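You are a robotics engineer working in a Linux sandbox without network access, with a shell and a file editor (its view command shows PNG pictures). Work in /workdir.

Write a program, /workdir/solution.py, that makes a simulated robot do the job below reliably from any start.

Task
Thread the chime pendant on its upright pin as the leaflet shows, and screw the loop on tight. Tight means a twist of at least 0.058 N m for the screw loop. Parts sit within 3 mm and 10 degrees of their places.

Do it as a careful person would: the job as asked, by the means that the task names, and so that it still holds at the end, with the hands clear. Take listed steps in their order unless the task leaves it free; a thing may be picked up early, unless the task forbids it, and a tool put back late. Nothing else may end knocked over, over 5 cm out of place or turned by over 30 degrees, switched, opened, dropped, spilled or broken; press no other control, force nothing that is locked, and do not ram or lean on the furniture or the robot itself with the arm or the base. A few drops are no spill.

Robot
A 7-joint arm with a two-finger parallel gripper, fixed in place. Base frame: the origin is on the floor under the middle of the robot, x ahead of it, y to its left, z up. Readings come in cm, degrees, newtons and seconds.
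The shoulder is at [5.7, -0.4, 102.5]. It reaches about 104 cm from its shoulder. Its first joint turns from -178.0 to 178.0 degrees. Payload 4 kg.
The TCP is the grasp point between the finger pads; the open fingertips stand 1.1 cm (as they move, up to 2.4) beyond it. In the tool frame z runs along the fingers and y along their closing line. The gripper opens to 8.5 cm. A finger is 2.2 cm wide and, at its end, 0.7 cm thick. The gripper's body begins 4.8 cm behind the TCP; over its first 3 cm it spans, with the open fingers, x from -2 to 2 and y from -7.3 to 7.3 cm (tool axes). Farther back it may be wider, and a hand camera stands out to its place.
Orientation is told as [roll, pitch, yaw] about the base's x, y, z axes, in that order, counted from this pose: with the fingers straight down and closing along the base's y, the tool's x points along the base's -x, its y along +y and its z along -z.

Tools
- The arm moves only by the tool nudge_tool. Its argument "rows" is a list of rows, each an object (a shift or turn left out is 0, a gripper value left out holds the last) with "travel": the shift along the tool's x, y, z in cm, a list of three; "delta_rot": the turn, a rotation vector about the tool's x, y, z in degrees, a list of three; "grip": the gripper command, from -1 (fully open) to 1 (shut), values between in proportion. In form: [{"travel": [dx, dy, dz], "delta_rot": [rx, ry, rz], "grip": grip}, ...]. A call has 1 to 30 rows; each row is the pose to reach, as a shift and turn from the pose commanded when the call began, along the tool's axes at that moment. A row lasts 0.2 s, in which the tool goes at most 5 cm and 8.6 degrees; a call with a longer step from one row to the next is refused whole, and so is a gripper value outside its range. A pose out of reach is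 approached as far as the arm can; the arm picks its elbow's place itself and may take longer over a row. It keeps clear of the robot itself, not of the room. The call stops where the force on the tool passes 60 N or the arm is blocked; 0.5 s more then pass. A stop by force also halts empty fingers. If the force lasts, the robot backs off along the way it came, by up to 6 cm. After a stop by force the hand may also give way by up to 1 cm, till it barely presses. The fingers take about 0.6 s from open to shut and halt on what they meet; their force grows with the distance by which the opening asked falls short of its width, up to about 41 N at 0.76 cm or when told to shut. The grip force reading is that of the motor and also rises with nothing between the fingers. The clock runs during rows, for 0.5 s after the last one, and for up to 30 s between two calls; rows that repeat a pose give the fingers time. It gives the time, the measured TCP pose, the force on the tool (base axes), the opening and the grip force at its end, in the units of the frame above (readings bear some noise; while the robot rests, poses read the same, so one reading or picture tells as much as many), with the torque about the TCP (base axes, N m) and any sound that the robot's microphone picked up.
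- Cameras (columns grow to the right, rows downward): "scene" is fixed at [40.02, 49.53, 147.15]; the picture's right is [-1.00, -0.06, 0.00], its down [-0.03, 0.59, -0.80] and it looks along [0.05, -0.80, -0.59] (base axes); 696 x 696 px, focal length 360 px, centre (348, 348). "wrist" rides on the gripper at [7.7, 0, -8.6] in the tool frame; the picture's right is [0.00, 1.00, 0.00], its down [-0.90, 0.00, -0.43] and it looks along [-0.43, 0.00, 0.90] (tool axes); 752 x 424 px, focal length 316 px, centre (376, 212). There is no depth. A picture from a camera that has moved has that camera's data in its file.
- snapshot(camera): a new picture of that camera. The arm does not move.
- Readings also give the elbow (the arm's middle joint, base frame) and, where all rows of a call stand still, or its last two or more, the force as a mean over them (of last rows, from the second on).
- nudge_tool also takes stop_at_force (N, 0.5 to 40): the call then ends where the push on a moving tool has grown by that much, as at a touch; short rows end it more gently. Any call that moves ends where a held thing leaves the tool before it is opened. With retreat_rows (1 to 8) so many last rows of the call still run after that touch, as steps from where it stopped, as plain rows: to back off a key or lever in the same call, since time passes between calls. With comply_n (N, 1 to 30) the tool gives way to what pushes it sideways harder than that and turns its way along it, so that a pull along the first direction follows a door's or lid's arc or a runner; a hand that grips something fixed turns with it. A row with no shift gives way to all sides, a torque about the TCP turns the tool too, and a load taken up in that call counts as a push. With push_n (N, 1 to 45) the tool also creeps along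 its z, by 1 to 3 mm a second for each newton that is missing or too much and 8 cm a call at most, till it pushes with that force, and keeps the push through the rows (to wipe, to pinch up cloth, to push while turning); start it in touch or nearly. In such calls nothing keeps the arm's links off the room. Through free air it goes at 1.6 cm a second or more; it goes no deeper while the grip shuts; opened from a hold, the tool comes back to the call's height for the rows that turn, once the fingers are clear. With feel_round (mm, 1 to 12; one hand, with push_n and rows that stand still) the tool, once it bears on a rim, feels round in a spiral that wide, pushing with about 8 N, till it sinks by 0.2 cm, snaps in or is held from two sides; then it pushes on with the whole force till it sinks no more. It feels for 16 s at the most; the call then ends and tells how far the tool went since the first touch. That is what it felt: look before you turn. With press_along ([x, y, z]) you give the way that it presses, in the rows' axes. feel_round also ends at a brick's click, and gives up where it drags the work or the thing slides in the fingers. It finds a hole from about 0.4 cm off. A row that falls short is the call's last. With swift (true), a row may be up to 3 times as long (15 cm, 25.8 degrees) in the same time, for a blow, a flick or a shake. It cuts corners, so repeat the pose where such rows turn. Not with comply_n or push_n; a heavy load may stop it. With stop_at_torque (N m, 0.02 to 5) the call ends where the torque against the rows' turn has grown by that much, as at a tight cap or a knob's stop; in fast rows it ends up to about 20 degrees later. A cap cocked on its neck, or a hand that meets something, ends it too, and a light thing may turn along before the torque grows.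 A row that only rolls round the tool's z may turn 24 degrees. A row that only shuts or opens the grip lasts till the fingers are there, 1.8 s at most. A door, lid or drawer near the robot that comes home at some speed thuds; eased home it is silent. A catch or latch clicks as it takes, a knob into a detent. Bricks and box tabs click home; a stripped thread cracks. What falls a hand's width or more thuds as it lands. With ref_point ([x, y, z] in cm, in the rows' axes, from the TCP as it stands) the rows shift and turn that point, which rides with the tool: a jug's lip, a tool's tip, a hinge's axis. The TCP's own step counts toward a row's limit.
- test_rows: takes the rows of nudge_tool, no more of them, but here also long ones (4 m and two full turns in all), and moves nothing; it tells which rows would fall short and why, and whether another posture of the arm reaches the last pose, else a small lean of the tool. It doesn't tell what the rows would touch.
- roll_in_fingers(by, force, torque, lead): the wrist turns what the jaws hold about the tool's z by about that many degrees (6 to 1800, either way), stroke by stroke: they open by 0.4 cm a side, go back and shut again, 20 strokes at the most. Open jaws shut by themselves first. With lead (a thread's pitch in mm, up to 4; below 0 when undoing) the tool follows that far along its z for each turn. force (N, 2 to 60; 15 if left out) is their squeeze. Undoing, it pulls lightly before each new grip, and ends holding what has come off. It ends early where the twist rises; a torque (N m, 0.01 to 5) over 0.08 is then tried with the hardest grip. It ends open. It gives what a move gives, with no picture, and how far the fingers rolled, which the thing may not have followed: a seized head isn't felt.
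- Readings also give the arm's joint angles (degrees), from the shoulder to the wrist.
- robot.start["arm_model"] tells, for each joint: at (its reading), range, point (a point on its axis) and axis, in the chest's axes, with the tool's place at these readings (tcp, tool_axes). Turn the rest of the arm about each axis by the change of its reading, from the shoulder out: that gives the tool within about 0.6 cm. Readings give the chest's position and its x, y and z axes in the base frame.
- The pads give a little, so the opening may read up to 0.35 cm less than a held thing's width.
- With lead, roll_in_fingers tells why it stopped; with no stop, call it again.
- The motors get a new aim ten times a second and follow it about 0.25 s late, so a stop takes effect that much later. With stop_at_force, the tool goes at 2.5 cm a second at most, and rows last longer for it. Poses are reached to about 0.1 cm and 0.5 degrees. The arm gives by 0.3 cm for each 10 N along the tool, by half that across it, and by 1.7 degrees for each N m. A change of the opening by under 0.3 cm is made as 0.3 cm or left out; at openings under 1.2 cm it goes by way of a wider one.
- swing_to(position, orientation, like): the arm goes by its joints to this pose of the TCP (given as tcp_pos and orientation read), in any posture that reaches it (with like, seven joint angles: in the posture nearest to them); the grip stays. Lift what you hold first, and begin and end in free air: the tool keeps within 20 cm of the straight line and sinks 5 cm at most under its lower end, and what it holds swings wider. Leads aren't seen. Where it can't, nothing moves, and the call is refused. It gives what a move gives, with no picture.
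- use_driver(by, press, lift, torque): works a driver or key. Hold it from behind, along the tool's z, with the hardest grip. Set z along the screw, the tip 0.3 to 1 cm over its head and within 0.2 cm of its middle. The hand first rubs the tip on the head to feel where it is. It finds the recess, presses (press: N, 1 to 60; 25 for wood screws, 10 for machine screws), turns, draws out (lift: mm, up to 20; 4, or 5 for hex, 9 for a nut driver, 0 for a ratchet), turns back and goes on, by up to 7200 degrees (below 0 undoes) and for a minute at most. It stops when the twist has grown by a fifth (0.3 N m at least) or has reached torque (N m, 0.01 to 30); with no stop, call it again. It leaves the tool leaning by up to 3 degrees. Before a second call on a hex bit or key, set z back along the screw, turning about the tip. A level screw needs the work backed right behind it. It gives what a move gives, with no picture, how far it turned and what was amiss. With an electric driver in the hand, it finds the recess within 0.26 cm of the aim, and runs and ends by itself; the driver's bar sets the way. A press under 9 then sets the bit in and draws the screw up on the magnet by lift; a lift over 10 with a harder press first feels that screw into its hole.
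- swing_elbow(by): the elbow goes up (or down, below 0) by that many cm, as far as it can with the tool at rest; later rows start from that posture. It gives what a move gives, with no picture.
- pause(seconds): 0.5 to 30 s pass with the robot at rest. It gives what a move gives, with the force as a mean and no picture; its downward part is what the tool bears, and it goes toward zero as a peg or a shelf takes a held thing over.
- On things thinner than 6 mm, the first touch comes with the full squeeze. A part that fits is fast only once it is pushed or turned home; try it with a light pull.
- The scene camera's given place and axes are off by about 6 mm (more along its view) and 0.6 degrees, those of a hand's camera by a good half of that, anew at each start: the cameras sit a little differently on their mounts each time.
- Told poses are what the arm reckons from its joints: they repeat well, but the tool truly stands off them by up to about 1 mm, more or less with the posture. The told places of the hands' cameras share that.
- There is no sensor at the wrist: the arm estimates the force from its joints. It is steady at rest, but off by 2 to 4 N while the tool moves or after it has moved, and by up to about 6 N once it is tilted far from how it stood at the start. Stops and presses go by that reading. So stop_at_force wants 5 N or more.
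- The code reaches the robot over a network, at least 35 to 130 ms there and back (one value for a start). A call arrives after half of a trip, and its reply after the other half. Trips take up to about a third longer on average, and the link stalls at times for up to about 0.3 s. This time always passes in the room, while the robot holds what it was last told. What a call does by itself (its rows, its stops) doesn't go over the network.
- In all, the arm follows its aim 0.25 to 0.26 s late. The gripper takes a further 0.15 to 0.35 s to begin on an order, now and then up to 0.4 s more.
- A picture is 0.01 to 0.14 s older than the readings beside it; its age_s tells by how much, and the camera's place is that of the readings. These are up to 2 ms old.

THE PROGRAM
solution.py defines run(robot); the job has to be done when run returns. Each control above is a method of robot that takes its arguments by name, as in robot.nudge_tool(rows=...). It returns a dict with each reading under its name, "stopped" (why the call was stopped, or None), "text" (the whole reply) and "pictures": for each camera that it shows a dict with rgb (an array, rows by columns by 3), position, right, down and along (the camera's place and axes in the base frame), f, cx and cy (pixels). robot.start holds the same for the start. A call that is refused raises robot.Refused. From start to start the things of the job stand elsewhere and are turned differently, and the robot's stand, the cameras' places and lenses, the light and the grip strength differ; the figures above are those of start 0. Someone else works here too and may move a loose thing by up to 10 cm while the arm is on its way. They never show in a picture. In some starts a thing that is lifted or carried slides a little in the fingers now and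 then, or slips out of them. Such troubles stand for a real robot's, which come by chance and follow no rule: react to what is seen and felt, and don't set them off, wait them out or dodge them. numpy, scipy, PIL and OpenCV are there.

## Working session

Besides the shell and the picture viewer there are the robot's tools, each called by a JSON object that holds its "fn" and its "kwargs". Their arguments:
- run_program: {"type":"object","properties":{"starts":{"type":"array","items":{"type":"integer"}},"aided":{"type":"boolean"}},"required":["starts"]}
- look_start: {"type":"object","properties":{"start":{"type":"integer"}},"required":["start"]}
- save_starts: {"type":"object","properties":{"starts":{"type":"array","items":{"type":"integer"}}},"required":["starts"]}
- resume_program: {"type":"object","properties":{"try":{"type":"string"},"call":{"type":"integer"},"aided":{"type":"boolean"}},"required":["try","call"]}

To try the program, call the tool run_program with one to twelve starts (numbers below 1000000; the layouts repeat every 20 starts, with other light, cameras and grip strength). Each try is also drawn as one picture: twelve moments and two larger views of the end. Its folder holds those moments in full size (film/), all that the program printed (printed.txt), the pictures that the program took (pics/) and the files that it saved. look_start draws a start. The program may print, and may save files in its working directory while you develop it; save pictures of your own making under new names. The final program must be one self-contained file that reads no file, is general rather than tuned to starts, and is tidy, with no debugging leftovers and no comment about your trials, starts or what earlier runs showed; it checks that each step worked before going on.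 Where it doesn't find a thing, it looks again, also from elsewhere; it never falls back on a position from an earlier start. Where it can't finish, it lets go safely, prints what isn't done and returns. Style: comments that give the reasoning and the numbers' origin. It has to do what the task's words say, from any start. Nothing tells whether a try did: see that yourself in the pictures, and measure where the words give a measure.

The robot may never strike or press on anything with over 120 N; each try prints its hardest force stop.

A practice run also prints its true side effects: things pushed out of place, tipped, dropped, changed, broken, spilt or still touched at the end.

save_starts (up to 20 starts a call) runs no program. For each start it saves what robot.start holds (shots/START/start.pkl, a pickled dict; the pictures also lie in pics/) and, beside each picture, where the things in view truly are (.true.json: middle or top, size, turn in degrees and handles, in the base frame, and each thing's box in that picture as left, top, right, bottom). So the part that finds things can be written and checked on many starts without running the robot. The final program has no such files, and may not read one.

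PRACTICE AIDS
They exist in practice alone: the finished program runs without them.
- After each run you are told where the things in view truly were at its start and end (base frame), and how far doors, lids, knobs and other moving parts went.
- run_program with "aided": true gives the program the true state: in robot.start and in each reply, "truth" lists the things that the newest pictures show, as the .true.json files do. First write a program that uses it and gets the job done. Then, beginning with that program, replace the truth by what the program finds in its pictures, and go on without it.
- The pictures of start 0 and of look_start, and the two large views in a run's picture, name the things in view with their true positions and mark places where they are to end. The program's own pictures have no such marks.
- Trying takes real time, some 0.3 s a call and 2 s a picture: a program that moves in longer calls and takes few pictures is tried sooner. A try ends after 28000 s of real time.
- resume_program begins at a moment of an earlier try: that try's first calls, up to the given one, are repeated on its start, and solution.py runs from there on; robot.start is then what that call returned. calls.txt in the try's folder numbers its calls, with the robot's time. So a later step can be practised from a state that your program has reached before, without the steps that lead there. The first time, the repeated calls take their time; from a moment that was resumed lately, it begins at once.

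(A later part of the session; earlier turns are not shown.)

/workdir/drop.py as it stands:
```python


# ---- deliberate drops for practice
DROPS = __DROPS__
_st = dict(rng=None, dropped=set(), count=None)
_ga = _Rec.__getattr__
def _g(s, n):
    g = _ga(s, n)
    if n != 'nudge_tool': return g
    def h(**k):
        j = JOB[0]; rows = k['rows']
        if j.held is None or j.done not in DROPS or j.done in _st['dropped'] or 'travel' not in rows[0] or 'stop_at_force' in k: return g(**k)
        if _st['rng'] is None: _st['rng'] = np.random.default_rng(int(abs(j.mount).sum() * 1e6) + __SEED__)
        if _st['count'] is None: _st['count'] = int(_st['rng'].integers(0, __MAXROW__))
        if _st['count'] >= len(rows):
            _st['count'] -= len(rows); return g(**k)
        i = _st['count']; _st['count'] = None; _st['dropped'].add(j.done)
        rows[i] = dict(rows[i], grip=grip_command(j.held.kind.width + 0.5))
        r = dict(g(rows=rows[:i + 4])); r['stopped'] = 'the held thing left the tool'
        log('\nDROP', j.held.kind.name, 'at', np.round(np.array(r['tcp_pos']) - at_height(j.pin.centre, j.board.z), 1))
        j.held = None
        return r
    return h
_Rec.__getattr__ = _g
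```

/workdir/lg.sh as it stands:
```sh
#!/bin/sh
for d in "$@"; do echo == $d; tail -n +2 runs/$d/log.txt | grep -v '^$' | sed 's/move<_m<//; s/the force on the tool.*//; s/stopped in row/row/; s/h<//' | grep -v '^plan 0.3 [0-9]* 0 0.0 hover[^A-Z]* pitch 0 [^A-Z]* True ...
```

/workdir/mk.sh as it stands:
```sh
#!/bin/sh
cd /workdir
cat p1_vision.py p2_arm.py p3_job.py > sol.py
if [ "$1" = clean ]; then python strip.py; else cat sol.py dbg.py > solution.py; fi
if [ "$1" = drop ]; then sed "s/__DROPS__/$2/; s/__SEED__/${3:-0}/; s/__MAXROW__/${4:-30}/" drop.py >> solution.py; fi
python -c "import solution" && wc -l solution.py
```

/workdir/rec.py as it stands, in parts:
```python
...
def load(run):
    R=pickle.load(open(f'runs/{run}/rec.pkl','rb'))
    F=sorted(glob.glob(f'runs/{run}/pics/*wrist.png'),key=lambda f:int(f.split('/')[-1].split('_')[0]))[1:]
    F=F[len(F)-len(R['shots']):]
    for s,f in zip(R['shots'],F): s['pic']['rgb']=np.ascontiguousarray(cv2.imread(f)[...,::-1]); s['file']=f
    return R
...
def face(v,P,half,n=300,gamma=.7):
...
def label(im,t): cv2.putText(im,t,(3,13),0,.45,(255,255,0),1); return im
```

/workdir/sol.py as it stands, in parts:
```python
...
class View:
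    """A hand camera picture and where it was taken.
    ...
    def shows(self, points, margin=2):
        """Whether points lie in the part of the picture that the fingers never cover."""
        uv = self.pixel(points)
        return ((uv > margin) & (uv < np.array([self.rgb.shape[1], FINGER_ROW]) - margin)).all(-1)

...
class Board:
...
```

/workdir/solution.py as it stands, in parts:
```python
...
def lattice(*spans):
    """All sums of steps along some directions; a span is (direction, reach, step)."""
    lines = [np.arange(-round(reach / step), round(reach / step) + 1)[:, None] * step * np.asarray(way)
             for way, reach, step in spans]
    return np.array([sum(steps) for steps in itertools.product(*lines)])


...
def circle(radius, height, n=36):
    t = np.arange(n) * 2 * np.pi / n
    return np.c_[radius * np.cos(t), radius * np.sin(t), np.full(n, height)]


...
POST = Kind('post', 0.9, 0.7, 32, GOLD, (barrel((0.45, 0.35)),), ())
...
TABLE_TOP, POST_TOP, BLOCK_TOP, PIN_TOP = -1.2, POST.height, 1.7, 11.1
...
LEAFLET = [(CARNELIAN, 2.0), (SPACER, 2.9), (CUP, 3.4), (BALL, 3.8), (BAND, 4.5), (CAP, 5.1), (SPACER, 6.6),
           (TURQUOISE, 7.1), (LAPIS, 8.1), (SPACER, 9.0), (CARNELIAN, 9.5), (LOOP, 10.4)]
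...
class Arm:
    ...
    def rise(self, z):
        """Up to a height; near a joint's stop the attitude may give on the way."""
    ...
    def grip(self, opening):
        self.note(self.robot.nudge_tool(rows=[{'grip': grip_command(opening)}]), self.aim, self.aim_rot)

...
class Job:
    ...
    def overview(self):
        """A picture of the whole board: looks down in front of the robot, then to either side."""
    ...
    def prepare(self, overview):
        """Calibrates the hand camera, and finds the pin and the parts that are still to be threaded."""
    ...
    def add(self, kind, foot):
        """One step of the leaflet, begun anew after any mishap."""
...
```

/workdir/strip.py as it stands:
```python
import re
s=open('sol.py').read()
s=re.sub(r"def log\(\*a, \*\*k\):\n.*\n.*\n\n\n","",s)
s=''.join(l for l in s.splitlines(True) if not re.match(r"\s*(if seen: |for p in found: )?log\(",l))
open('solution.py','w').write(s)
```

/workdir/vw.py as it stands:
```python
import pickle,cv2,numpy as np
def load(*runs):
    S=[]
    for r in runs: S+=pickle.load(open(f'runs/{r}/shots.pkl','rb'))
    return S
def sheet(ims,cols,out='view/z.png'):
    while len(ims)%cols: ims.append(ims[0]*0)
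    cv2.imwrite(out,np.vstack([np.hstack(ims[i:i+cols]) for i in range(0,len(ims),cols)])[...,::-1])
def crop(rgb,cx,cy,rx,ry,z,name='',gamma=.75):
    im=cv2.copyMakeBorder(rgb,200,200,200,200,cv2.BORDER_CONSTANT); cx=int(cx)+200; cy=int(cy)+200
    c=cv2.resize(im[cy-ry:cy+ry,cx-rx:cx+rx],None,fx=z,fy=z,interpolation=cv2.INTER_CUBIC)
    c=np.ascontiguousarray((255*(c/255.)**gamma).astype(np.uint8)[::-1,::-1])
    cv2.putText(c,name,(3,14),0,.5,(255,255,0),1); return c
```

{"fn": "run_program", "kwargs": {"starts": [130,131,132,133,134,135,136,137,138,139]}}

```text
start 130: the program ran to its end; ended at 748 s after 421 calls; force stops 0; side effects: none; picture: runs/048_start130/film.png
truly, at the start (base frame, cm): carnelian bead middle [45.0, 13.0, 92.3], turned -90.0 degrees; fluted spacer middle [45.0, -3.0, 92.1], turned -90.0 degrees; pierced dome middle [54.5, 15.0, 92.6], turned -90.0 degrees; chime ball middle [45.0, 23.5, 92.6], turned -90.0 degrees; gilt band middle [54.5, 23.5, 92.3], turned -90.0 degrees; pierced dome middle [54.5, -5.0, 92.6], turned -90.0 degrees; fluted spacer middle [45.0, -8.2, 92.1], turned -90.0 degrees; turquoise bead middle [50.9, -13.5, 92.4], turned -90.0 degrees; lapis bead middle [45.0, 18.2, 92.3], turned -90.0 degrees; fluted spacer middle [45.0, -13.5, 92.1], turned -90.0 degrees; screw loop middle [44.3, 5.0, 93.0], turned -90.0 degrees; pendant pin middle [50.5, 5.0, 96.8], turned -90.0 degrees; bead board middle [50.5, 5.0, 91.4], turned -90.0 degrees; pendant leaflet middle [69.5, 5.8, 102.0], turned -90.0 degrees
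truly, at the end (base frame, cm): fluted spacer middle [50.5, 5.0, 100.4], turned -22.0 degrees; pierced dome middle [50.5, 5.0, 95.3], turned -31.0 degrees; chime ball middle [50.5, 5.0, 95.7], turned -53.0 degrees; gilt band middle [50.6, 5.0, 96.2], turned -41.0 degrees; pierced dome middle [50.5, 5.0, 97.0], turned -10.0 degrees; fluted spacer middle [50.5, 5.0, 94.3], turned -5.0 degrees; turquoise bead middle [50.5, 5.0, 98.8], turned -4.0 degrees; lapis bead middle [50.5, 5.0, 99.7], turned -53.0 degrees; fluted spacer middle [50.5, 5.0, 98.0], turned 1.0 degrees; carnelian bead middle [50.5, 5.0, 101.1], turned -22.0 degrees; screw loop middle [50.5, 5.0, 102.7], turned 11.0 degrees; bead board middle [50.5, 5.0, 91.4], turned -90.0 degrees; pendant leaflet middle [69.5, 5.8, 102.0], turned -90.0 degrees; binding wire spool middle [71.0, -17.5, 92.5], turned -90.0 degrees; hand file middle [78.0, -27.5, 91.1], turned -86.0 degrees; parts dish middle [70.5, -28.0, 90.9], turned -90.0 degrees
truly, parts that move: spark button slides from 0 (shut) to 5 (open) mm: -0 at the start, -0 to -0 on the way, -0 at the end; gas knob turns from 0 (shut) to 90 (open) degrees: 0 at the start, 0 to 0 on the way, 0 at the end; sweeps drawer slides from 0 (shut) to 260 (open) mm: 0 at the start, 0 to 0 on the way, 0 at the end
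The pendant is threaded and its loop is tight.

start 131: the program ran to its end; ended at 700 s after 394 calls; force stops 0; side effects: none; picture: runs/048_start131/film.png
truly, at the start (base frame, cm): carnelian bead middle [50.0, 13.0, 92.3], turned -90.0 degrees; fluted spacer middle [50.0, -3.0, 92.1], turned -90.0 degrees; pierced dome middle [59.5, 15.0, 92.6], turned -90.0 degrees; chime ball middle [50.0, 23.5, 92.6], turned -90.0 degrees; gilt band middle [59.5, 23.5, 92.3], turned -90.0 degrees; pierced dome middle [59.5, -5.0, 92.6], turned -90.0 degrees; fluted spacer middle [50.0, -8.2, 92.1], turned -90.0 degrees; turquoise bead middle [55.9, -13.5, 92.4], turned -90.0 degrees; lapis bead middle [50.0, 18.2, 92.3], turned -90.0 degrees; fluted spacer middle [50.0, -13.5, 92.1], turned -90.0 degrees; pendant pin middle [55.5, 5.0, 96.8], turned -90.0 degrees
truly, at the end (base frame, cm): fluted spacer middle [55.5, 4.9, 94.3], turned -1.0 degrees; pierced dome middle [55.5, 5.0, 95.3], turned -31.0 degrees; chime ball middle [55.5, 5.0, 95.7], turned -47.0 degrees; gilt band middle [55.6, 5.0, 96.2], turned -38.0 degrees; pierced dome middle [55.5, 5.0, 97.0], turned -10.0 degrees; fluted spacer middle [55.6, 5.0, 98.0], turned -5.0 degrees; turquoise bead middle [55.5, 5.0, 98.8], turned -5.0 degrees; lapis bead middle [55.5, 4.9, 99.7], turned -41.0 degrees; fluted spacer middle [55.5, 5.0, 100.4], turned -11.0 degrees; carnelian bead middle [55.5, 5.0, 101.1], turned -18.0 degrees; screw loop middle [55.5, 5.0, 102.7], turned 55.0 degrees; bead board middle [55.5, 5.0, 91.4], turned -90.0 degrees; pendant leaflet middle [74.5, 5.8, 102.0], turned -90.0 degrees; binding wire spool middle [76.0, -17.5, 92.5], turned -90.0 degrees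; medium doming die middle [76.0, 32.0, 92.6], turned -90.0 degrees; silver ring middle [74.3, -26.3, 90.6], turned -90.0 degrees
truly, parts that move: chain-nose pliers handle turns from 0 (shut) to 28 (open) degrees: 0 at the start, 0 to 0 on the way, 0 at the end
The pendant is threaded and its loop is tight.

start 132: the program ran to its end; ended at 714 s after 408 calls; force stops 0; side effects: none; picture: runs/048_start132/film.png
truly, at the start (base frame, cm): carnelian bead middle [50.0, 3.0, 92.3], turned -90.0 degrees; fluted spacer middle [50.0, -13.0, 92.1], turned -90.0 degrees; pierced dome middle [59.5, 5.0, 92.6], turned -90.0 degrees; chime ball middle [50.0, 13.5, 92.6], turned -90.0 degrees; gilt band middle [59.5, 13.5, 92.3], turned -90.0 degrees; pierced dome middle [59.5, -15.0, 92.6], turned -90.0 degrees; fluted spacer middle [50.0, -18.2, 92.1], turned -90.0 degrees; turquoise bead middle [55.9, -23.5, 92.4], turned -90.0 degrees; lapis bead middle [50.0, 8.2, 92.3], turned -90.0 degrees; fluted spacer middle [50.0, -23.5, 92.1], turned -90.0 degrees; carnelian bead middle [61.7, -23.5, 92.3], turned -90.0 degrees; pendant pin middle [55.5, -5.0, 96.8], turned -90.0 degrees
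truly, at the end (base frame, cm): fluted spacer middle [55.5, -5.1, 94.3], turned -13.0 degrees; pierced dome middle [55.4, -5.0, 95.3], turned -29.0 degrees; chime ball middle [55.6, -5.0, 95.7], turned -36.0 degrees; gilt band middle [55.4, -5.0, 96.2], turned -40.0 degrees; pierced dome middle [55.4, -5.0, 97.0], turned -11.0 degrees; fluted spacer middle [55.5, -5.0, 98.0], turned -1.0 degrees; turquoise bead middle [55.5, -5.0, 98.8], turned -3.0 degrees; lapis bead middle [55.5, -5.0, 99.7], turned -52.0 degrees; fluted spacer middle [55.4, -5.0, 100.4], turned -6.0 degrees; carnelian bead middle [55.4, -5.0, 101.1], turned -15.0 degrees; screw loop middle [55.5, -5.0, 102.7], turned 104.0 degrees; bead board middle [55.5, -5.0, 91.4], turned -90.0 degrees; pendant leaflet middle [74.5, -4.2, 102.0], turned -90.0 degrees; medium doming die middle [76.0, 22.0, 92.6], turned -90.0 degrees; parts dish middle [75.5, -38.0, 90.9], turned -90.0 degrees; chain-nose pliers handle middle [93.6, 0.5, 90.4], turned to 0.0 degrees (shut 0.0, open 28.0)
truly, parts that move: chain-nose pliers handle turns from 0 (shut) to 28 (open) degrees: 0 at the start, 0 to 0 on the way, 0 at the end
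The pendant is threaded and its loop is tight.

start 133: the program ran to its end; ended at 696 s after 407 calls; force stops 0; side effects: none; picture: runs/048_start133/film.png
truly, at the start (base frame, cm): carnelian bead middle [45.0, -2.0, 92.3], turned -90.0 degrees; fluted spacer middle [45.0, -18.0, 92.1], turned -90.0 degrees; pierced dome middle [54.5, 0.0, 92.6], turned -90.0 degrees; chime ball middle [45.0, 8.5, 92.6], turned -90.0 degrees; gilt band middle [54.5, 8.5, 92.3], turned -90.0 degrees; pierced dome middle [54.5, -20.0, 92.6], turned -90.0 degrees; fluted spacer middle [45.0, -23.2, 92.1], turned -90.0 degrees; turquoise bead middle [50.9, -28.5, 92.4], turned -90.0 degrees; lapis bead middle [45.0, 3.2, 92.3], turned -90.0 degrees; fluted spacer middle [45.0, -28.5, 92.1], turned -90.0 degrees; screw loop middle [44.3, -10.0, 93.0], turned -90.0 degrees; pendant pin middle [50.5, -10.0, 96.8], turned -90.0 degrees; bead board middle [50.5, -10.0, 91.4], turned -90.0 degrees; pendant leaflet middle [69.5, -9.2, 102.0], turned -90.0 degrees
truly, at the end (base frame, cm): fluted spacer middle [50.6, -10.0, 94.3], turned -6.0 degrees; pierced dome middle [50.5, -10.0, 95.3], turned -34.0 degrees; chime ball middle [50.5, -10.0, 95.7], turned -46.0 degrees; gilt band middle [50.5, -10.1, 96.2], turned -43.0 degrees; pierced dome middle [50.5, -10.0, 97.0], turned -10.0 degrees; fluted spacer middle [50.5, -10.0, 98.0], turned -2.0 degrees; turquoise bead middle [50.5, -10.0, 98.8], turned -6.0 degrees; lapis bead middle [50.5, -10.0, 99.7], turned -47.0 degrees; fluted spacer middle [50.5, -10.0, 100.4], turned -13.0 degrees; carnelian bead middle [50.5, -10.0, 101.1], turned -17.0 degrees; screw loop middle [50.5, -10.0, 102.7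], turned 112.0 degrees; bead board middle [50.5, -10.0, 91.4], turned -90.0 degrees; pendant leaflet middle [69.5, -9.2, 102.0], turned -90.0 degrees; binding wire spool middle [71.0, -32.5, 92.5], turned -90.0 degrees; hand file middle [78.0, -42.5, 91.1], turned -86.0 degrees; parts dish middle [70.5, -43.0, 90.9], turned -90.0 degrees
truly, parts that move: spark button slides from 0 (shut) to 5 (open) mm: -0 at the start, -0 to -0 on the way, -0 at the end; gas knob turns from 0 (shut) to 90 (open) degrees: 0 at the start, 0 to 0 on the way, 0 at the end
The pendant is threaded and its loop is tight.

start 134: the program ran to its end; ended at 738 s after 427 calls; force stops 0; side effects: none; picture: runs/048_start134/film.png
truly, at the start (base frame, cm): carnelian bead middle [45.0, 3.0, 92.3], turned -90.0 degrees; fluted spacer middle [45.0, -13.0, 92.1], turned -90.0 degrees; pierced dome middle [54.5, 5.0, 92.6], turned -90.0 degrees; chime ball middle [45.0, 13.5, 92.6], turned -90.0 degrees; gilt band middle [54.5, 13.5, 92.3], turned -90.0 degrees; pierced dome middle [54.5, -15.0, 92.6], turned -90.0 degrees; fluted spacer middle [45.0, -18.2, 92.1], turned -90.0 degrees; turquoise bead middle [50.9, -23.5, 92.4], turned -90.0 degrees; lapis bead middle [45.0, 8.2, 92.3], turned -90.0 degrees; fluted spacer middle [45.0, -23.5, 92.1], turned -90.0 degrees; carnelian bead middle [56.7, -23.5, 92.3], turned -90.0 degrees; screw loop middle [44.3, -5.0, 93.0], turned -90.0 degrees; pendant pin middle [50.5, -5.0, 96.8], turned -90.0 degrees; bead board middle [50.5, -5.0, 91.4], turned -90.0 degrees; pendant leaflet middle [69.5, -4.2, 102.0], turned -90.0 degrees; binding wire spool middle [71.0, -27.5, 92.5], turned -90.0 degrees
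truly, at the end (base frame, cm): fluted spacer middle [50.5, -5.0, 98.0], turned -10.0 degrees; pierced dome middle [50.5, -5.0, 95.3], turned -33.0 degrees; chime ball middle [50.6, -5.0, 95.7], turned -42.0 degrees; gilt band middle [50.5, -5.0, 96.2], turned -43.0 degrees; pierced dome middle [50.5, -5.0, 97.0], turned 6.0 degrees; fluted spacer middle [50.5, -5.1, 94.3], turned 5.0 degrees; turquoise bead middle [50.5, -5.0, 98.8], turned 0.0 degrees; lapis bead middle [50.5, -5.0, 99.7], turned -49.0 degrees; fluted spacer middle [50.5, -5.0, 100.4], turned -9.0 degrees; carnelian bead middle [50.5, -5.0, 101.1], turned -13.0 degrees; screw loop middle [50.5, -5.0, 102.7], turned 108.0 degrees; bead board middle [50.5, -5.0, 91.4], turned -90.0 degrees; pendant leaflet middle [69.5, -4.2, 102.0], turned -90.0 degrees; medium doming die middle [71.0, 22.0, 92.6], turned -90.0 degrees; chain-nose pliers handle middle [88.6, 0.5, 90.4], turned to 0.0 degrees (shut 0.0, open 28.0); parts dish middle [70.5, -38.0, 90.9], turned -90.0 degrees
truly, parts that move: chain-nose pliers handle turns from 0 (shut) to 28 (open) degrees: 0 at the start, 0 to 0 on the way, 0 at the end
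Step 6, pierced dome (cap): it moved in the fingers.
The pendant is threaded and its loop is tight.

start 135: the program ran to its end; ended at 775 s after 430 calls; force stops 0; side effects: none; picture: runs/048_start135/film.png
truly, at the start (base frame, cm): carnelian bead middle [55.0, -2.0, 92.3], turned -90.0 degrees; fluted spacer middle [55.0, -18.0, 92.1], turned -90.0 degrees; pierced dome middle [64.5, 0.0, 92.6], turned -90.0 degrees; chime ball middle [55.0, 8.5, 92.6], turned -90.0 degrees; gilt band middle [64.5, 8.5, 92.3], turned -90.0 degrees; pierced dome middle [64.5, -20.0, 92.6], turned -90.0 degrees; fluted spacer middle [55.0, -23.2, 92.1], turned -90.0 degrees; turquoise bead middle [60.9, -28.5, 92.4], turned -90.0 degrees; lapis bead middle [55.0, 3.2, 92.3], turned -90.0 degrees; fluted spacer middle [55.0, -28.5, 92.1], turned -90.0 degrees; carnelian bead middle [66.7, -28.5, 92.3], turned -90.0 degrees; screw loop middle [54.3, -10.0, 93.0], turned -90.0 degrees
truly, at the end (base frame, cm): fluted spacer middle [60.5, -10.0, 94.3], turned -10.0 degrees; pierced dome middle [60.6, -10.1, 95.3], turned -32.0 degrees; chime ball middle [60.5, -10.0, 95.7], turned -45.0 degrees; gilt band middle [60.6, -10.1, 96.2], turned -38.0 degrees; pierced dome middle [60.6, -10.1, 97.0], turned -13.0 degrees; fluted spacer middle [60.5, -10.1, 100.4], turned -20.0 degrees; turquoise bead middle [60.5, -10.1, 98.8], turned -8.0 degrees; lapis bead middle [60.5, -10.1, 99.7], turned -67.0 degrees; fluted spacer middle [60.5, -10.1, 98.0], turned -1.0 degrees; carnelian bead middle [60.5, -10.1, 101.1], turned -14.0 degrees; screw loop middle [60.5, -10.1, 102.7], turned -10.0 degrees; bead board middle [60.5, -10.0, 91.4], turned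 -90.0 degrees; pendant leaflet middle [79.5, -9.2, 102.0], turned -90.0 degrees; binding wire spool middle [81.0, -32.5, 92.5], turned -90.0 degrees; medium doming die middle [81.0, 17.0, 92.6], turned -90.0 degrees; silver ring middle [79.3, -41.3, 90.6], turned -90.0 degrees
The pendant is threaded and its loop is tight.

start 136: the program ran to its end; ended at 731 s after 394 calls; force stops 0; side effects: none; picture: runs/048_start136/film.png
truly, at the start (base frame, cm): carnelian bead middle [45.0, -2.0, 92.3], turned -90.0 degrees; fluted spacer middle [45.0, -18.0, 92.1], turned -90.0 degrees; pierced dome middle [54.5, 0.0, 92.6], turned -90.0 degrees; chime ball middle [45.0, 8.5, 92.6], turned -90.0 degrees; gilt band middle [54.5, 8.5, 92.3], turned -90.0 degrees; pierced dome middle [54.5, -20.0, 92.6], turned -90.0 degrees; fluted spacer middle [45.0, -23.2, 92.1], turned -90.0 degrees; turquoise bead middle [50.9, -28.5, 92.4], turned -90.0 degrees; lapis bead middle [45.0, 3.2, 92.3], turned -90.0 degrees; fluted spacer middle [45.0, -28.5, 92.1], turned -90.0 degrees; carnelian bead middle [56.7, -28.5, 92.3], turned -90.0 degrees; screw loop middle [44.3, -10.0, 93.0], turned -90.0 degrees; pendant pin middle [50.5, -10.0, 96.8], turned -90.0 degrees; bead board middle [50.5, -10.0, 91.4], turned -90.0 degrees
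truly, at the end (base frame, cm): fluted spacer middle [50.5, -10.1, 94.3], turned -3.0 degrees; pierced dome middle [50.5, -10.0, 95.3], turned -35.0 degrees; chime ball middle [50.5, -10.0, 95.7], turned -48.0 degrees; gilt band middle [50.5, -10.0, 96.2], turned -44.0 degrees; pierced dome middle [50.5, -10.0, 97.0], turned -13.0 degrees; fluted spacer middle [50.5, -10.0, 98.0], turned -3.0 degrees; turquoise bead middle [50.5, -10.0, 98.8], turned -6.0 degrees; lapis bead middle [50.5, -10.0, 99.7], turned -47.0 degrees; fluted spacer middle [50.5, -10.0, 100.4], turned -13.0 degrees; carnelian bead middle [50.5, -10.0, 101.1], turned -17.0 degrees; screw loop middle [50.5, -10.0, 102.7], turned 99.0 degrees; bead board middle [50.5, -10.0, 91.4], turned -90.0 degrees; pendant leaflet middle [69.5, -9.2, 102.0], turned -90.0 degrees; binding wire spool middle [71.0, -32.5, 92.5], turned -90.0 degrees; medium doming die middle [71.0, 17.0, 92.6], turned -90.0 degrees; silver ring middle [69.3, -41.3, 90.6], turned -90.0 degrees
The pendant is threaded and its loop is tight.

start 137: the program ran to its end; ended at 691 s after 386 calls; force stops 0; side effects: none; picture: runs/048_start137/film.png
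truly, at the start (base frame, cm): carnelian bead middle [45.0, 3.0, 92.3], turned -90.0 degrees; fluted spacer middle [45.0, -13.0, 92.1], turned -90.0 degrees; pierced dome middle [54.5, 5.0, 92.6], turned -90.0 degrees; chime ball middle [45.0, 13.5, 92.6], turned -90.0 degrees; gilt band middle [54.5, 13.5, 92.3], turned -90.0 degrees; pierced dome middle [54.5, -15.0, 92.6], turned -90.0 degrees; fluted spacer middle [45.0, -18.2, 92.1], turned -90.0 degrees; turquoise bead middle [50.9, -23.5, 92.4], turned -90.0 degrees; lapis bead middle [45.0, 8.2, 92.3], turned -90.0 degrees; fluted spacer middle [45.0, -23.5, 92.1], turned -90.0 degrees; carnelian bead middle [56.7, -23.5, 92.3], turned -90.0 degrees; screw loop middle [44.3, -5.0, 93.0], turned -90.0 degrees; pendant pin middle [50.5, -5.0, 96.8], turned -90.0 degrees; medium doming die middle [71.0, 22.0, 92.6], turned -90.0 degrees; bead board middle [50.5, -5.0, 91.4], turned -90.0 degrees; medium ball punch middle [71.0, 41.6, 95.5], turned -90.0 degrees
truly, at the end (base frame, cm): fluted spacer middle [50.5, -5.1, 94.3], turned -11.0 degrees; pierced dome middle [50.5, -5.1, 95.3], turned -32.0 degrees; chime ball middle [50.5, -5.0, 95.7], turned -42.0 degrees; gilt band middle [50.5, -5.1, 96.2], turned -43.0 degrees; pierced dome middle [50.5, -5.1, 97.0], turned -11.0 degrees; fluted spacer middle [50.5, -5.1, 98.0], turned 2.0 degrees; turquoise bead middle [50.5, -5.1, 98.8], turned -1.0 degrees; lapis bead middle [50.5, -5.1, 99.7], turned -47.0 degrees; fluted spacer middle [50.5, -5.1, 100.4], turned -7.0 degrees; carnelian bead middle [50.5, -5.1, 101.1], turned -14.0 degrees; screw loop middle [50.5, -5.0, 102.7], turned 109.0 degrees; bead board middle [50.5, -5.0, 91.4], turned -90.0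 degrees; pendant leaflet middle [69.5, -4.2, 102.0], turned -90.0 degrees; binding wire spool middle [71.0, -27.5, 92.5], turned -90.0 degrees; medium doming die middle [71.0, 22.0, 92.6], turned -90.0 degrees; silver ring middle [69.3, -36.3, 90.6], turned -90.0 degrees
The pendant is threaded and its loop is tight.

start 138: the program ran to its end; ended at 2539 s after 1194 calls; force stops 0; side effects: none; picture: runs/048_start138/film.png
truly, at the start (base frame, cm): carnelian bead middle [55.0, -2.0, 92.3], turned -90.0 degrees; fluted spacer middle [55.0, -18.0, 92.1], turned -90.0 degrees; pierced dome middle [64.5, 0.0, 92.6], turned -90.0 degrees; chime ball middle [55.0, 8.5, 92.6], turned -90.0 degrees; gilt band middle [64.5, 8.5, 92.3], turned -90.0 degrees; pierced dome middle [64.5, -20.0, 92.6], turned -90.0 degrees; lapis bead middle [55.0, 3.2, 92.3], turned -90.0 degrees; fluted spacer middle [55.0, -28.5, 92.1], turned -90.0 degrees; screw loop middle [54.3, -10.0, 93.0], turned -90.0 degrees; pendant pin middle [60.5, -10.0, 96.8], turned -90.0 degrees; bead board middle [60.5, -10.0, 91.4], turned -90.0 degrees
truly, at the end (base frame, cm): gilt band middle [60.5, -10.1, 96.2], turned -38.0 degrees; pierced dome middle [60.5, -10.1, 97.0], turned -12.0 degrees; screw loop middle [60.7, 2.7, 91.8], turned -51.0 degrees; bead board middle [60.5, -10.0, 91.4], turned -90.0 degrees; pendant leaflet middle [79.5, -9.2, 102.0], turned -90.0 degrees; medium doming die middle [81.0, 17.0, 92.6], turned -90.0 degrees; medium ball punch middle [81.0, 36.6, 95.5], turned -90.0 degrees; binding wire spool middle [81.0, -32.5, 92.5], turned -90.0 degrees; small ball punch middle [81.0, 41.8, 95.3], turned -90.0 degrees
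truly, parts that move: spark button slides from 0 (shut) to 5 (open) mm: -0 at the start, -0 to -0 on the way, -0 at the end; gas knob turns from 0 (shut) to 90 (open) degrees: 0 at the start, 0 to 0 on the way, 0 at the end
Step 12, screw loop: it slipped out of the fingers.
Step 12, screw loop: something is in the way of the fingers.
Step 12, screw loop: something is in the way of the fingers.
Step 12, screw loop: it has to be set down for a better grip.
Step 12, screw loop: it is not where it was.
Step 12, screw loop: it has to be set down for a better grip.
Step 12, screw loop: the fingers closed on nothing.
Step 12, screw loop: it has to be set down for a better grip.
Step 12, screw loop: the fingers closed on nothing.
Step 12, screw loop: the fingers did not close on its width.
Step 12, screw loop: it had to be pushed into the open.
Step 12, screw loop: it slipped out of the fingers.
Step 12, screw loop: it has to be set down for a better grip.
Step 12, screw loop: it has to be set down for a better grip.
Step 12, screw loop: the fingers did not close on its width.
Step 12, screw loop: it has to be set down for a better grip.
Stopped: the screw loop could not be brought to its place. Not done: screw loop

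start 139: the program ran to its end; ended at 703 s after 383 calls; force stops 0; side effects: none; picture: runs/048_start139/film.png
truly, at the start (base frame, cm): carnelian bead middle [55.0, -2.0, 92.3], turned -90.0 degrees; fluted spacer middle [55.0, -18.0, 92.1], turned -90.0 degrees; pierced dome middle [64.5, 0.0, 92.6], turned -90.0 degrees; chime ball middle [55.0, 8.5, 92.6], turned -90.0 degrees; gilt band middle [64.5, 8.5, 92.3], turned -90.0 degrees; pierced dome middle [64.5, -20.0, 92.6], turned -90.0 degrees; fluted spacer middle [55.0, -23.2, 92.1], turned -90.0 degrees; turquoise bead middle [60.9, -28.5, 92.4], turned -90.0 degrees; fluted spacer middle [55.0, -28.5, 92.1], turned -90.0 degrees; carnelian bead middle [66.7, -28.5, 92.3], turned -90.0 degrees; screw loop middle [54.3, -10.0, 93.0], turned -90.0 degrees; pendant pin middle [60.5, -10.0, 96.8], turned -90.0 degrees; bead board middle [60.5, -10.0, 91.4], turned -90.0 degrees
truly, at the end (base frame, cm): fluted spacer middle [60.5, -10.0, 94.3], turned -11.0 degrees; pierced dome middle [60.5, -10.1, 95.3], turned -33.0 degrees; chime ball middle [60.5, -10.0, 95.7], turned -44.0 degrees; gilt band middle [60.5, -10.1, 96.2], turned -39.0 degrees; pierced dome middle [60.5, -10.1, 97.0], turned -12.0 degrees; fluted spacer middle [60.5, -10.1, 98.0], turned -3.0 degrees; turquoise bead middle [60.5, -10.0, 98.8], turned -5.0 degrees; lapis bead middle [60.5, -10.0, 99.7], turned -41.0 degrees; fluted spacer middle [60.5, -10.0, 100.4], turned -8.0 degrees; carnelian bead middle [60.5, -10.0, 101.1], turned -15.0 degrees; screw loop middle [60.5, -10.0, 102.7], turned 36.0 degrees; bead board middle [60.5, -10.0, 91.4], turned -90.0 degrees; pendant leaflet middle [79.5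, -9.2, 102.0], turned -90.0 degrees; binding wire spool middle [81.0, -32.5, 92.5], turned -90.0 degrees; medium doming die middle [81.0, 17.0, 92.6], turned -90.0 degrees; parts dish middle [80.5, -43.0, 90.9], turned -90.0 degrees
truly, parts that move: chain-nose pliers handle turns from 0 (shut) to 28 (open) degrees: 0 at the start, 0 to 0 on the way, 0 at the end
The pendant is threaded and its loop is tight.
```

```bash
cd /workdir; ./mk.sh; grep -n "roll_in\|swing_to" runs/048_start138/calls.txt | tr '\n' ';'
```

```text
1473 solution.py
2:2 17.6 s swing_to;321:321 480.3 s swing_to;359:359 568.7 s swing_to;432:432 769.0 s swing_to;479:479 870.5 s swing_to;504:504 921.5 s swing_to;540:540 995.2 s swing_to;590:590 1083.8 s roll_in_fingers;592:592 1087.8 s roll_in_fingers;594:594 1091.5 s roll_in_fingers;596:596 1159.7 s roll_in_fingers;598:598 1208.9 s roll_in_fingers;600:600 1214.3 s roll_in_fingers;621:621 1253.5 s swing_to;719:719 1525.6 s swing_to;771:771 1616.1 s roll_in_fingers;773:773 1620.0 s roll_in_fingers;775:775 1623.7 s roll_in_fingers;777:777 1627.4 s roll_in_fingers;779:779 1631.1 s roll_in_fingers;781:781 1696.1 s roll_in_fingers;803:803 1736.9 s swing_to;847:847 1855.0 s swing_to;930:930 2086.8 s swing_to;1019:1019 2193.5 s swing_to;1067:1067 2291.7 s swing_to;1113:1113 2376.6 s swing_to;1153:1153 2461.8 s swing_to;
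```

{"fn": "run_program", "kwargs": {"starts": [138,125], "aided": true}}

```text
start 138: the program ran to its end; ended at 753 s after 392 calls; force stops 0; side effects: none; picture: runs/049_start138/film.png
truly, at the start (base frame, cm): carnelian bead middle [55.0, -2.0, 92.3], turned -90.0 degrees; fluted spacer middle [55.0, -18.0, 92.1], turned -90.0 degrees; pierced dome middle [64.5, 0.0, 92.6], turned -90.0 degrees; chime ball middle [55.0, 8.5, 92.6], turned -90.0 degrees; gilt band middle [64.5, 8.5, 92.3], turned -90.0 degrees; pierced dome middle [64.5, -20.0, 92.6], turned -90.0 degrees; lapis bead middle [55.0, 3.2, 92.3], turned -90.0 degrees; fluted spacer middle [55.0, -28.5, 92.1], turned -90.0 degrees; screw loop middle [54.3, -10.0, 93.0], turned -90.0 degrees; pendant pin middle [60.5, -10.0, 96.8], turned -90.0 degrees; bead board middle [60.5, -10.0, 91.4], turned -90.0 degrees
truly, at the end (base frame, cm): fluted spacer middle [60.5, -10.0, 94.3], turned -11.0 degrees; pierced dome middle [60.6, -10.0, 95.3], turned -33.0 degrees; chime ball middle [60.5, -10.0, 95.7], turned -49.0 degrees; gilt band middle [60.5, -9.9, 96.2], turned -39.0 degrees; pierced dome middle [60.5, -10.0, 97.0], turned -12.0 degrees; fluted spacer middle [60.5, -10.0, 98.0], turned -3.0 degrees; turquoise bead middle [60.5, -10.0, 98.8], turned -4.0 degrees; lapis bead middle [60.5, -10.0, 99.7], turned -41.0 degrees; fluted spacer middle [60.5, -10.0, 100.4], turned -10.0 degrees; carnelian bead middle [60.5, -10.0, 101.1], turned -15.0 degrees; screw loop middle [60.5, -10.0, 102.7], turned 45.0 degrees; bead board middle [60.5, -10.0, 91.4], turned -90.0 degrees; pendant leaflet middle [79.5, -9.2, 102.0], turned -90.0 degrees; binding wire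 spool middle [81.0, -32.5, 92.5], turned -90.0 degrees; medium doming die middle [81.0, 17.0, 92.6], turned -90.0 degrees; hand file middle [88.0, -42.5, 91.1], turned -86.0 degrees
truly, parts that move: spark button slides from 0 (shut) to 5 (open) mm: -0 at the start, -0 to -0 on the way, -0 at the end; gas knob turns from 0 (shut) to 90 (open) degrees: 0 at the start, 0 to 0 on the way, 0 at the end
The pendant is threaded and its loop is tight.

start 125: the program ran to its end; ended at 845 s after 443 calls; force stops 0; side effects: none; picture: runs/049_start125/film.png
truly, at the start (base frame, cm): carnelian bead middle [50.0, 13.0, 92.3], turned -90.0 degrees; fluted spacer middle [50.0, -3.0, 92.1], turned -90.0 degrees; pierced dome middle [59.5, 15.0, 92.6], turned -90.0 degrees; chime ball middle [50.0, 23.5, 92.6], turned -90.0 degrees; gilt band middle [59.5, 23.5, 92.3], turned -90.0 degrees; pierced dome middle [59.5, -5.0, 92.6], turned -90.0 degrees; fluted spacer middle [50.0, -8.2, 92.1], turned -90.0 degrees; turquoise bead middle [55.9, -13.5, 92.4], turned -90.0 degrees; lapis bead middle [50.0, 18.2, 92.3], turned -90.0 degrees; fluted spacer middle [50.0, -13.5, 92.1], turned -90.0 degrees; carnelian bead middle [61.7, -13.5, 92.3], turned -90.0 degrees; screw loop middle [49.3, 5.0, 93.0], turned -90.0 degrees; pendant pin middle [55.5, 5.0, 96.8], turned -90.0 degrees; bead board middle [55.5, 5.0, 91.4], turned -90.0 degrees; pendant leaflet middle [74.5, 5.8, 102.0], turned -90.0 degrees; medium doming die middle [76.0, 32.0, 92.6], turned -90.0 degrees
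truly, at the end (base frame, cm): fluted spacer middle [55.6, 5.0, 100.4], turned -17.0 degrees; pierced dome middle [55.6, 5.0, 95.3], turned -32.0 degrees; chime ball middle [55.5, 4.9, 95.7], turned -52.0 degrees; gilt band middle [55.6, 5.0, 96.2], turned -27.0 degrees; pierced dome middle [55.6, 5.0, 97.0], turned -10.0 degrees; fluted spacer middle [55.5, 5.0, 98.0], turned -8.0 degrees; turquoise bead middle [55.5, 5.0, 98.8], turned -7.0 degrees; lapis bead middle [55.5, 5.0, 99.7], turned -44.0 degrees; fluted spacer middle [55.5, 5.0, 94.3], turned 6.0 degrees; carnelian bead middle [55.6, 5.0, 101.1], turned -20.0 degrees; screw loop middle [55.5, 5.0, 102.7], turned 49.0 degrees; bead board middle [55.5, 5.0, 91.4], turned -90.0 degrees; pendant leaflet middle [74.5, 5.8, 102.0], turned -90.0 degrees; binding wire spool middle [76.0, -17.5, 92.5], turned -90.0 degrees; medium doming die middle [76.0, 32.0, 92.6], turned -90.0 degrees; silver ring middle [74.3, -26.3, 90.6], turned -90.0 degrees
truly, parts that move: chain-nose pliers handle turns from 0 (shut) to 28 (open) degrees: 0 at the start, 0 to 0 on the way, 0 at the end
Step 5, gilt band: it moved in the fingers.
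The pendant is threaded and its loop is tight.
```

```bash
cd /workdir; for r in 049_start138 049_start125; do ./lg.sh $r | grep -v short | sed -n '/screw loop/,$p' | cut -c1-250; done
```

```text
plan 0.13 230 0 0.0 -0.0 hover screw loop [-0.06  0.01] 1.12 grip [0.02 0.   1.53] 1.12 1.28 20 slide -0.10 pitch 0 tip [-0.   -0.05  0.  ] 1.35 slide -0.10 
roll [-0.07 -0.01  0.36] [0.3, 0.2, 79.0] False 520.2 
roll [-0.13  0.03  0.24] [-1.3, -0.1, 79.8] False 578.9 
roll [-0.11 -0.02 -0.  ] [0.9, -0.5, 79.5] False 638.8   stop 314 screw<add [60.47, -9.97, 104.3] [-0.5, 0.5, 1.1] 1.96 the twist at the wrist rose to the torque asked for
roll [-0.05 -0.01  0.01] [0.3, 0.2, 64.2] True 652.0 
eye (array([ 0.08, -0.05,  0.31]), 132, np.float64(1.41))
twist 0.040 0.32 0; twist -0.223 0.32 0; twist 0.055 0.32 0; twist 0.203 0.32 0; twist 0.152 0.32 0; twist 0.115 0.32 0; 
plan 0.26 210 0 0.0 -0.0 hover screw loop [ 0.08 -0.04] 1.27 grip [-0.02  0.    1.52] 1.27 1.28 14 slide 0.00 pitch 0 tip [-0.   -0.08  0.  ] 1.42 slide 0.00 
roll [-0.03 -0.05  0.25] [0.6, -0.4, 95.3] False 609.1 
roll [-0.1   0.08  0.19] [0.9, -0.2, 95.6] False 667.9 
roll [ 0.01  0.08 -0.01] [-0.5, -0.9, 95.9] False 726.7   stop 361 screw<add [55.43, 4.99, 104.39] [0.0, -0.5, 1.1] 1.96 the twist at the wrist rose to the torque asked for
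roll [-0.02  0.01  0.02] [0.4, 0.1, 69.6] True 740.1 
eye (array([ 0.13, -0.19,  0.83]), 137, np.float64(1.25))
twist 0.010 0.32 0; twist -0.010 0.32 0; twist 0.113 0.32 0; twist 0.150 0.32 0; twist 0.073 0.32 0; twist 0.127 0.32 0; 
```

```bash
cd /workdir; cat > res.py <<'E'


# ---- resume harness
_i2 = Job.__init__
def _i3(self, robot):
    _i2(self, robot); self.done = __DONE__
    self.posts = [np.array([x, y, POST_TOP]) + circle(POST.width / 2, 0, 8) + shift for x, y, bar in
                  [(-5.5, 8, 0), (-5.5, -8, 0), (4, 10, 0), (-5.5, 18.5, 0), (4, 18.5, 1), (4, -10, 1), (-5.5, -13.2, 0), (.4, -18.5, 0), (-5.5, 13.2, 0), (-5.5, -18.5, 0), (6.2, -18.5, 0), (-6.2, 0, 0)]
                  for shift in lattice((X, 2 * bar, 0.5))]
Job.__init__ = _i3
def run2(robot):
    job = Job(robot)
    try:
        job.arm.grip(3); job.arm.rise(job.arm.position[2] + 6)
        job.prepare(job.overview())
        if job.done == 11: job.loose = []
        for step in LEAFLET[job.done:__UPTO__]:
            job.add(*step); job.done += 1
        print('ok')
    except (Failure, Mishap) as f: print('FAIL', f)
_run = run2
E
./mk.sh; sed 's/__DONE__/11/; s/__UPTO__/12/' res.py >> solution.py
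cat > u32.py <<'E'
from rec import *
import sys,os
run=sys.argv[1]; ims=[]
for c in sys.argv[2:]:
    f=glob.glob(f'runs/{run}/pics/{int(c):03d}_wrist.png')[0]
    im=cv2.imread(f)[...,::-1][110:290,266:486]; im=cv2.resize((255*(im/255.)**.7).astype(np.uint8),None,fx=1.2,fy=1.2,interpolation=cv2.INTER_CUBIC)
    ims.append(label(np.ascontiguousarray(im),c))
sheet(ims,6)
E
ls runs/048_start138/pics | grep png | sort -n | sed 's/_wrist.png//' | tr '\n' ' ' | cut -c1-1500 | tail -c 900; sed -n '296,322p' runs/048_start138/calls.txt | cut -d' ' -f1,4 | tr '\n' ';'
```

```text
1473 solution.py
 481 484 486 488 490 492 494 496 504 508 522 524 526 531 533 535 537 539 545 548 550 552 557 559 561 563 565 571 575 586 588 590 594 596 598 600 602 610 614 623 625 631 659 662 664 671 673 675 679 681 683 685 687 689 691 693 697 699 701 703 705 707 709 712 714 716 718 720 723 725 727 729 731 733 735 737 739 741 743 745 754 758 772 774 776 780 782 784 786 788 790 797 801 809 811 817 846 848 850 858 860 862 866 868 870 872 874 876 878 880 884 886 888 890 896 903 905 907 911 913 915 917 919 921 924 926 928 930 932 934 937 939 941 943 945 947 949 951 953 955 958 960 962 964 966 968 970 988 990 992 996 998 1000 1002 1004 1006 1009 1011 1078 1080 1082 1086 1088 1090 1092 1094 1096 1098 1100 1103 1115 1119 1127 1129 1131 1135 1137 1139 1141 1143 1145 1147 1149 1163 1167 1174 1176 1178 1182 1184 1186 1188 1190 1192 1194 1196 1203 1214 1216 1218 1223 1225 1227 1229 1231 1233 1235 1237 1249 1253 
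296 nudge_tool;297 snapshot;298 nudge_tool;299 nudge_tool;300 snapshot;301 test_rows;302 nudge_tool;303 nudge_tool;304 snapshot;305 nudge_tool;306 nudge_tool;307 nudge_tool;308 snapshot;309 nudge_tool;310 nudge_tool;311 nudge_tool;312 nudge_tool;313 nudge_tool;314 nudge_tool;315 snapshot;316 nudge_tool;317 snapshot;318 nudge_tool;319 snapshot;320 nudge_tool;321 swing_to;322 nudge_tool;
```

{"fn": "resume_program", "kwargs": {"try": "048_start138", "call": 320, "aided": true}}

```text
start 138: the program ran to its end; ended at 479 s after 5 calls; force stops 0; side effects: none; picture: runs/050_start138/film.png
truly, at the start (base frame, cm): carnelian bead middle [55.0, -2.0, 92.3], turned -90.0 degrees; fluted spacer middle [55.0, -18.0, 92.1], turned -90.0 degrees; pierced dome middle [64.5, 0.0, 92.6], turned -90.0 degrees; chime ball middle [55.0, 8.5, 92.6], turned -90.0 degrees; gilt band middle [64.5, 8.5, 92.3], turned -90.0 degrees; pierced dome middle [64.5, -20.0, 92.6], turned -90.0 degrees; lapis bead middle [55.0, 3.2, 92.3], turned -90.0 degrees; fluted spacer middle [55.0, -28.5, 92.1], turned -90.0 degrees; screw loop middle [54.3, -10.0, 93.0], turned -90.0 degrees; pendant pin middle [60.5, -10.0, 96.8], turned -90.0 degrees; bead board middle [60.5, -10.0, 91.4], turned -90.0 degrees
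truly, at the end (base frame, cm): pierced dome middle [60.5, -10.1, 95.3], turned -31.0 degrees; gilt band middle [60.5, -10.1, 96.2], turned -38.0 degrees; pierced dome middle [60.5, -10.1, 97.0], turned -12.0 degrees; turquoise bead middle [60.5, -10.0, 98.8], turned -2.0 degrees; carnelian bead middle [60.5, -10.1, 101.1], turned 0.0 degrees; screw loop middle [55.1, -11.1, 91.8], turned 57.0 degrees; bead board middle [60.5, -10.0, 91.4], turned -90.0 degrees; pendant leaflet middle [79.5, -9.2, 102.0], turned -90.0 degrees; medium doming die middle [81.0, 17.0, 92.6], turned -90.0 degrees
FAIL the arm could not rise
```

```bash
cd /workdir; ./lg.sh 050_start138 | grep -v short | cut -c1-250
```

```text
== 050_start138
```

```bash
cd /workdir; sed -i 's/job.arm.rise(job.arm.position\[2\] + 6)/job.arm.rise(min(job.arm.position[2] + 6, 112))/' res.py; ./mk.sh; sed 's/__DONE__/11/; s/__UPTO__/12/' res.py >> solution.py; ls runs/048_start138/pics | grep png | sort -n | sed 's/_wrist.png//' | awk '$1>280 && $1<480' | tr '\n' ' '; echo; grep snapshot runs/048_start138/calls.txt | awk '$1>280 && $1<480{print $1}' | tr '\n' ' '
```

```text
1473 solution.py
282 285 289 294 301 309 311 314 318 322 330 333 335 338 342 347 354 356 358 363 365 367 369 371 373 376 378 386 395 397 400 404 406 408 410 412 414 417 419 423 425 427 429 431 433 435 437 439 441 444 446 448 450 452 454 456 464 473 475 477 
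281 285 292 295 297 300 304 308 315 317 319 323 325 327 329 331 333 335 337 344 353 355 357 361 363 365 367 369 371 373 375 378 380 382 384 386 388 390 392 394 396 398 400 402 404 406 408 410 417 426 428 430 434 436 438 440 442 444 446 448 455 459 473 475 477 
```

{"fn": "resume_program", "kwargs": {"try": "048_start138", "call": 320, "aided": true}}

```text
start 138: the program ran to its end; ended at 1241 s after 323 calls; force stops 0; side effects: none; picture: runs/051_start138/film.png
truly, at the start (base frame, cm): carnelian bead middle [55.0, -2.0, 92.3], turned -90.0 degrees; fluted spacer middle [55.0, -18.0, 92.1], turned -90.0 degrees; pierced dome middle [64.5, 0.0, 92.6], turned -90.0 degrees; chime ball middle [55.0, 8.5, 92.6], turned -90.0 degrees; gilt band middle [64.5, 8.5, 92.3], turned -90.0 degrees; pierced dome middle [64.5, -20.0, 92.6], turned -90.0 degrees; lapis bead middle [55.0, 3.2, 92.3], turned -90.0 degrees; fluted spacer middle [55.0, -28.5, 92.1], turned -90.0 degrees; screw loop middle [54.3, -10.0, 93.0], turned -90.0 degrees; pendant pin middle [60.5, -10.0, 96.8], turned -90.0 degrees; bead board middle [60.5, -10.0, 91.4], turned -90.0 degrees
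truly, at the end (base frame, cm): fluted spacer middle [60.5, -10.0, 94.3], turned -12.0 degrees; pierced dome middle [60.5, -10.1, 95.3], turned -33.0 degrees; chime ball middle [60.5, -10.0, 95.7], turned -50.0 degrees; gilt band middle [60.5, -10.1, 96.2], turned -40.0 degrees; pierced dome middle [60.5, -10.1, 97.0], turned -13.0 degrees; fluted spacer middle [60.5, -10.1, 98.0], turned -3.0 degrees; turquoise bead middle [60.5, -10.1, 98.8], turned -7.0 degrees; lapis bead middle [60.5, -10.1, 99.7], turned -46.0 degrees; fluted spacer middle [60.5, -10.1, 100.4], turned -15.0 degrees; carnelian bead middle [60.5, -10.1, 101.1], turned -19.0 degrees; screw loop middle [60.5, -10.0, 102.7], turned -70.0 degrees; bead board middle [60.5, -10.0, 91.4], turned -90.0 degrees; pendant leaflet middle [79.5, -9.2, 102.0], turned -90.0 degrees; binding wire spool middle [81.0, -32.5, 92.5], turned -90.0 degrees; medium doming die middle [81.0, 17.0, 92.6], turned -90.0 degrees; hand file middle [88.0, -42.5, 91.1], turned -86.0 degrees
Step 12, screw loop: it has to be set down for a better grip.
Step 12, screw loop: it is not where it was.
Step 12, screw loop: the fingers did not close on its width.
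ok
```

```bash
cd /workdir; ./lg.sh 051_start138 | grep -v short | cut -c1-250
```

```text
== 051_start138
found screw loop [ 55.33 -10.49  92.28] 0 [0. 0. 1.] 1.23
plan 0.3 20 -12 0.75 -0.0 hover screw loop [0.28 0.05] 1.22 grip [0.65 0.   1.55] 1.22 1.21 18 
MISHAP 75 it has to be set down for a better grip
eye None
found screw loop [59.17  4.4  92.48] 103 [ 0.97  0.07 -0.23] 1.2
plan 0.3 179 0 0.0 -0.0 hover screw loop [0.26 0.19] 1.0 
MISHAP 111 it is not where it was
eye None
found screw loop [59.18  4.4  92.48] 106 [ 0.96  0.07 -0.27] 1.16
MISHAP 143 the fingers did not close on its width
eye None
found screw loop [59.72  5.51 91.78] 103 [ 0.96  0.17 -0.23] 1.12
plan 0.3 180 0 0.0 -0.0 hover screw loop [-0.17 -0.01] 1.72 grip [ 0.01 -0.    1.81] 1.72 1.28 15 slide -0.04 pitch 95 tip [-0.04 -0.12  0.23] 0.86 slide -0.04 
roll [0.03 0.01 0.33] [-0.2, -0.2, 79.7] False 966.7 
roll [-0.1  -0.08  0.24] [0.7, -0.2, 79.6] False 1025.7 
roll [-0.05  0.05  0.02] [-0.2, -0.7, 79.7] False 1084.7   stop 210 screw<add<run2 [60.38, -9.9, 104.28] [-0.7, -0.1, 0.2] 1.96 the twist at the wrist rose to the torque asked for
roll [-0.09  0.05  0.09] [0.1, -0.2, 61.5] True 1097.9 
eye (array([-0.01,  0.11, -0.6 ]), 62, np.float64(1.3))
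twist 0.083 0.32 0; twist 0.020 0.32 0; twist 0.050 0.32 0; twist 0.077 0.32 0; twist 0.035 0.32 0; twist 0.055 0.32 0; twist 0.058 0.32 0; twist 0.270 0.32 0; twist 0.343 0.32 0; 
```

```bash
cd /workdir; cat > u33.py <<'E'
from rec import *
from sol import *
import sys
R=load(sys.argv[1]); board=Board(*R['board']); ims=[]
for s in R['shots']:
    if s['step']!=11 or not ('close_up' in s['name'] or 'pick' in s['name']): continue
    T=[t for t in s['truth'] or [] if 'loop' in t['name']]
    if not T: continue
    t=T[0]; v=View(s['pic'],R['mount'],R['drift'],board.balance)
    if not v.shows(np.array(t['centre']),5): continue
    if not ims or t['centre']!=last: print(s['call'],t['centre'],t['tilt'],t['yaw'],t.get('size'))
    last=t['centre']
    im,to=face(v,np.array(t['centre']),1.9,165); ims.append(label(im,str(s['call'])))
sheet(ims[:40],8)
E
python u33.py 051_start138
```

```text
Traceback (most recent call last):
  File "/workdir/u33.py", line 9, in <module>
    t=T[0]; v=View(s['pic'],R['mount'],R['drift'],board.balance)
              ~~~~^^^^^^^^^^^^^^^^^^^^^^^^^^^^^^^^^^^^^^^^^^^^^^
  File "/workdir/sol.py", line 222, in __init__
    self.rgb, self.fields = np.float32(picture['rgb'] * balance), {}
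                                       ~~~~~~~^^^^^^^
KeyError: 'rgb'
```

View /workdir/view/z.png

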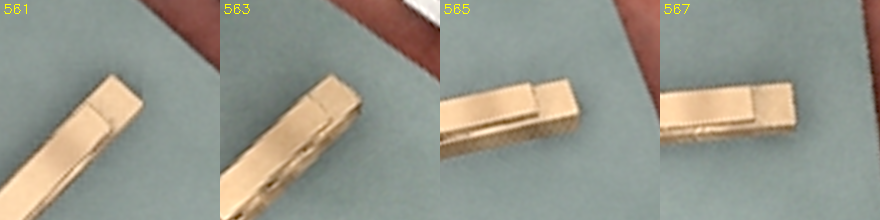

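```bash
cd /workdir; sed -i "s/split('_')\[0\]))\[1:\]/split('_')[0]))/" rec.py; ls runs/051_start138/pics | grep -c png; python u33.py 051_start138
```

```text
66
51 [55.1, -11.1, 91.8] 90 57.0 [1.3, 1.3, 2.3]
75 [55.2, -11.1, 91.9] 93 -105.0 [1.3, 1.3, 2.3]
99 [59.8, 4.5, 91.9] 89 -105.0 [1.3, 1.3, 2.3]
157 [59.8, 5.4, 91.8] 90 98.0 [1.3, 1.3, 2.3]
```

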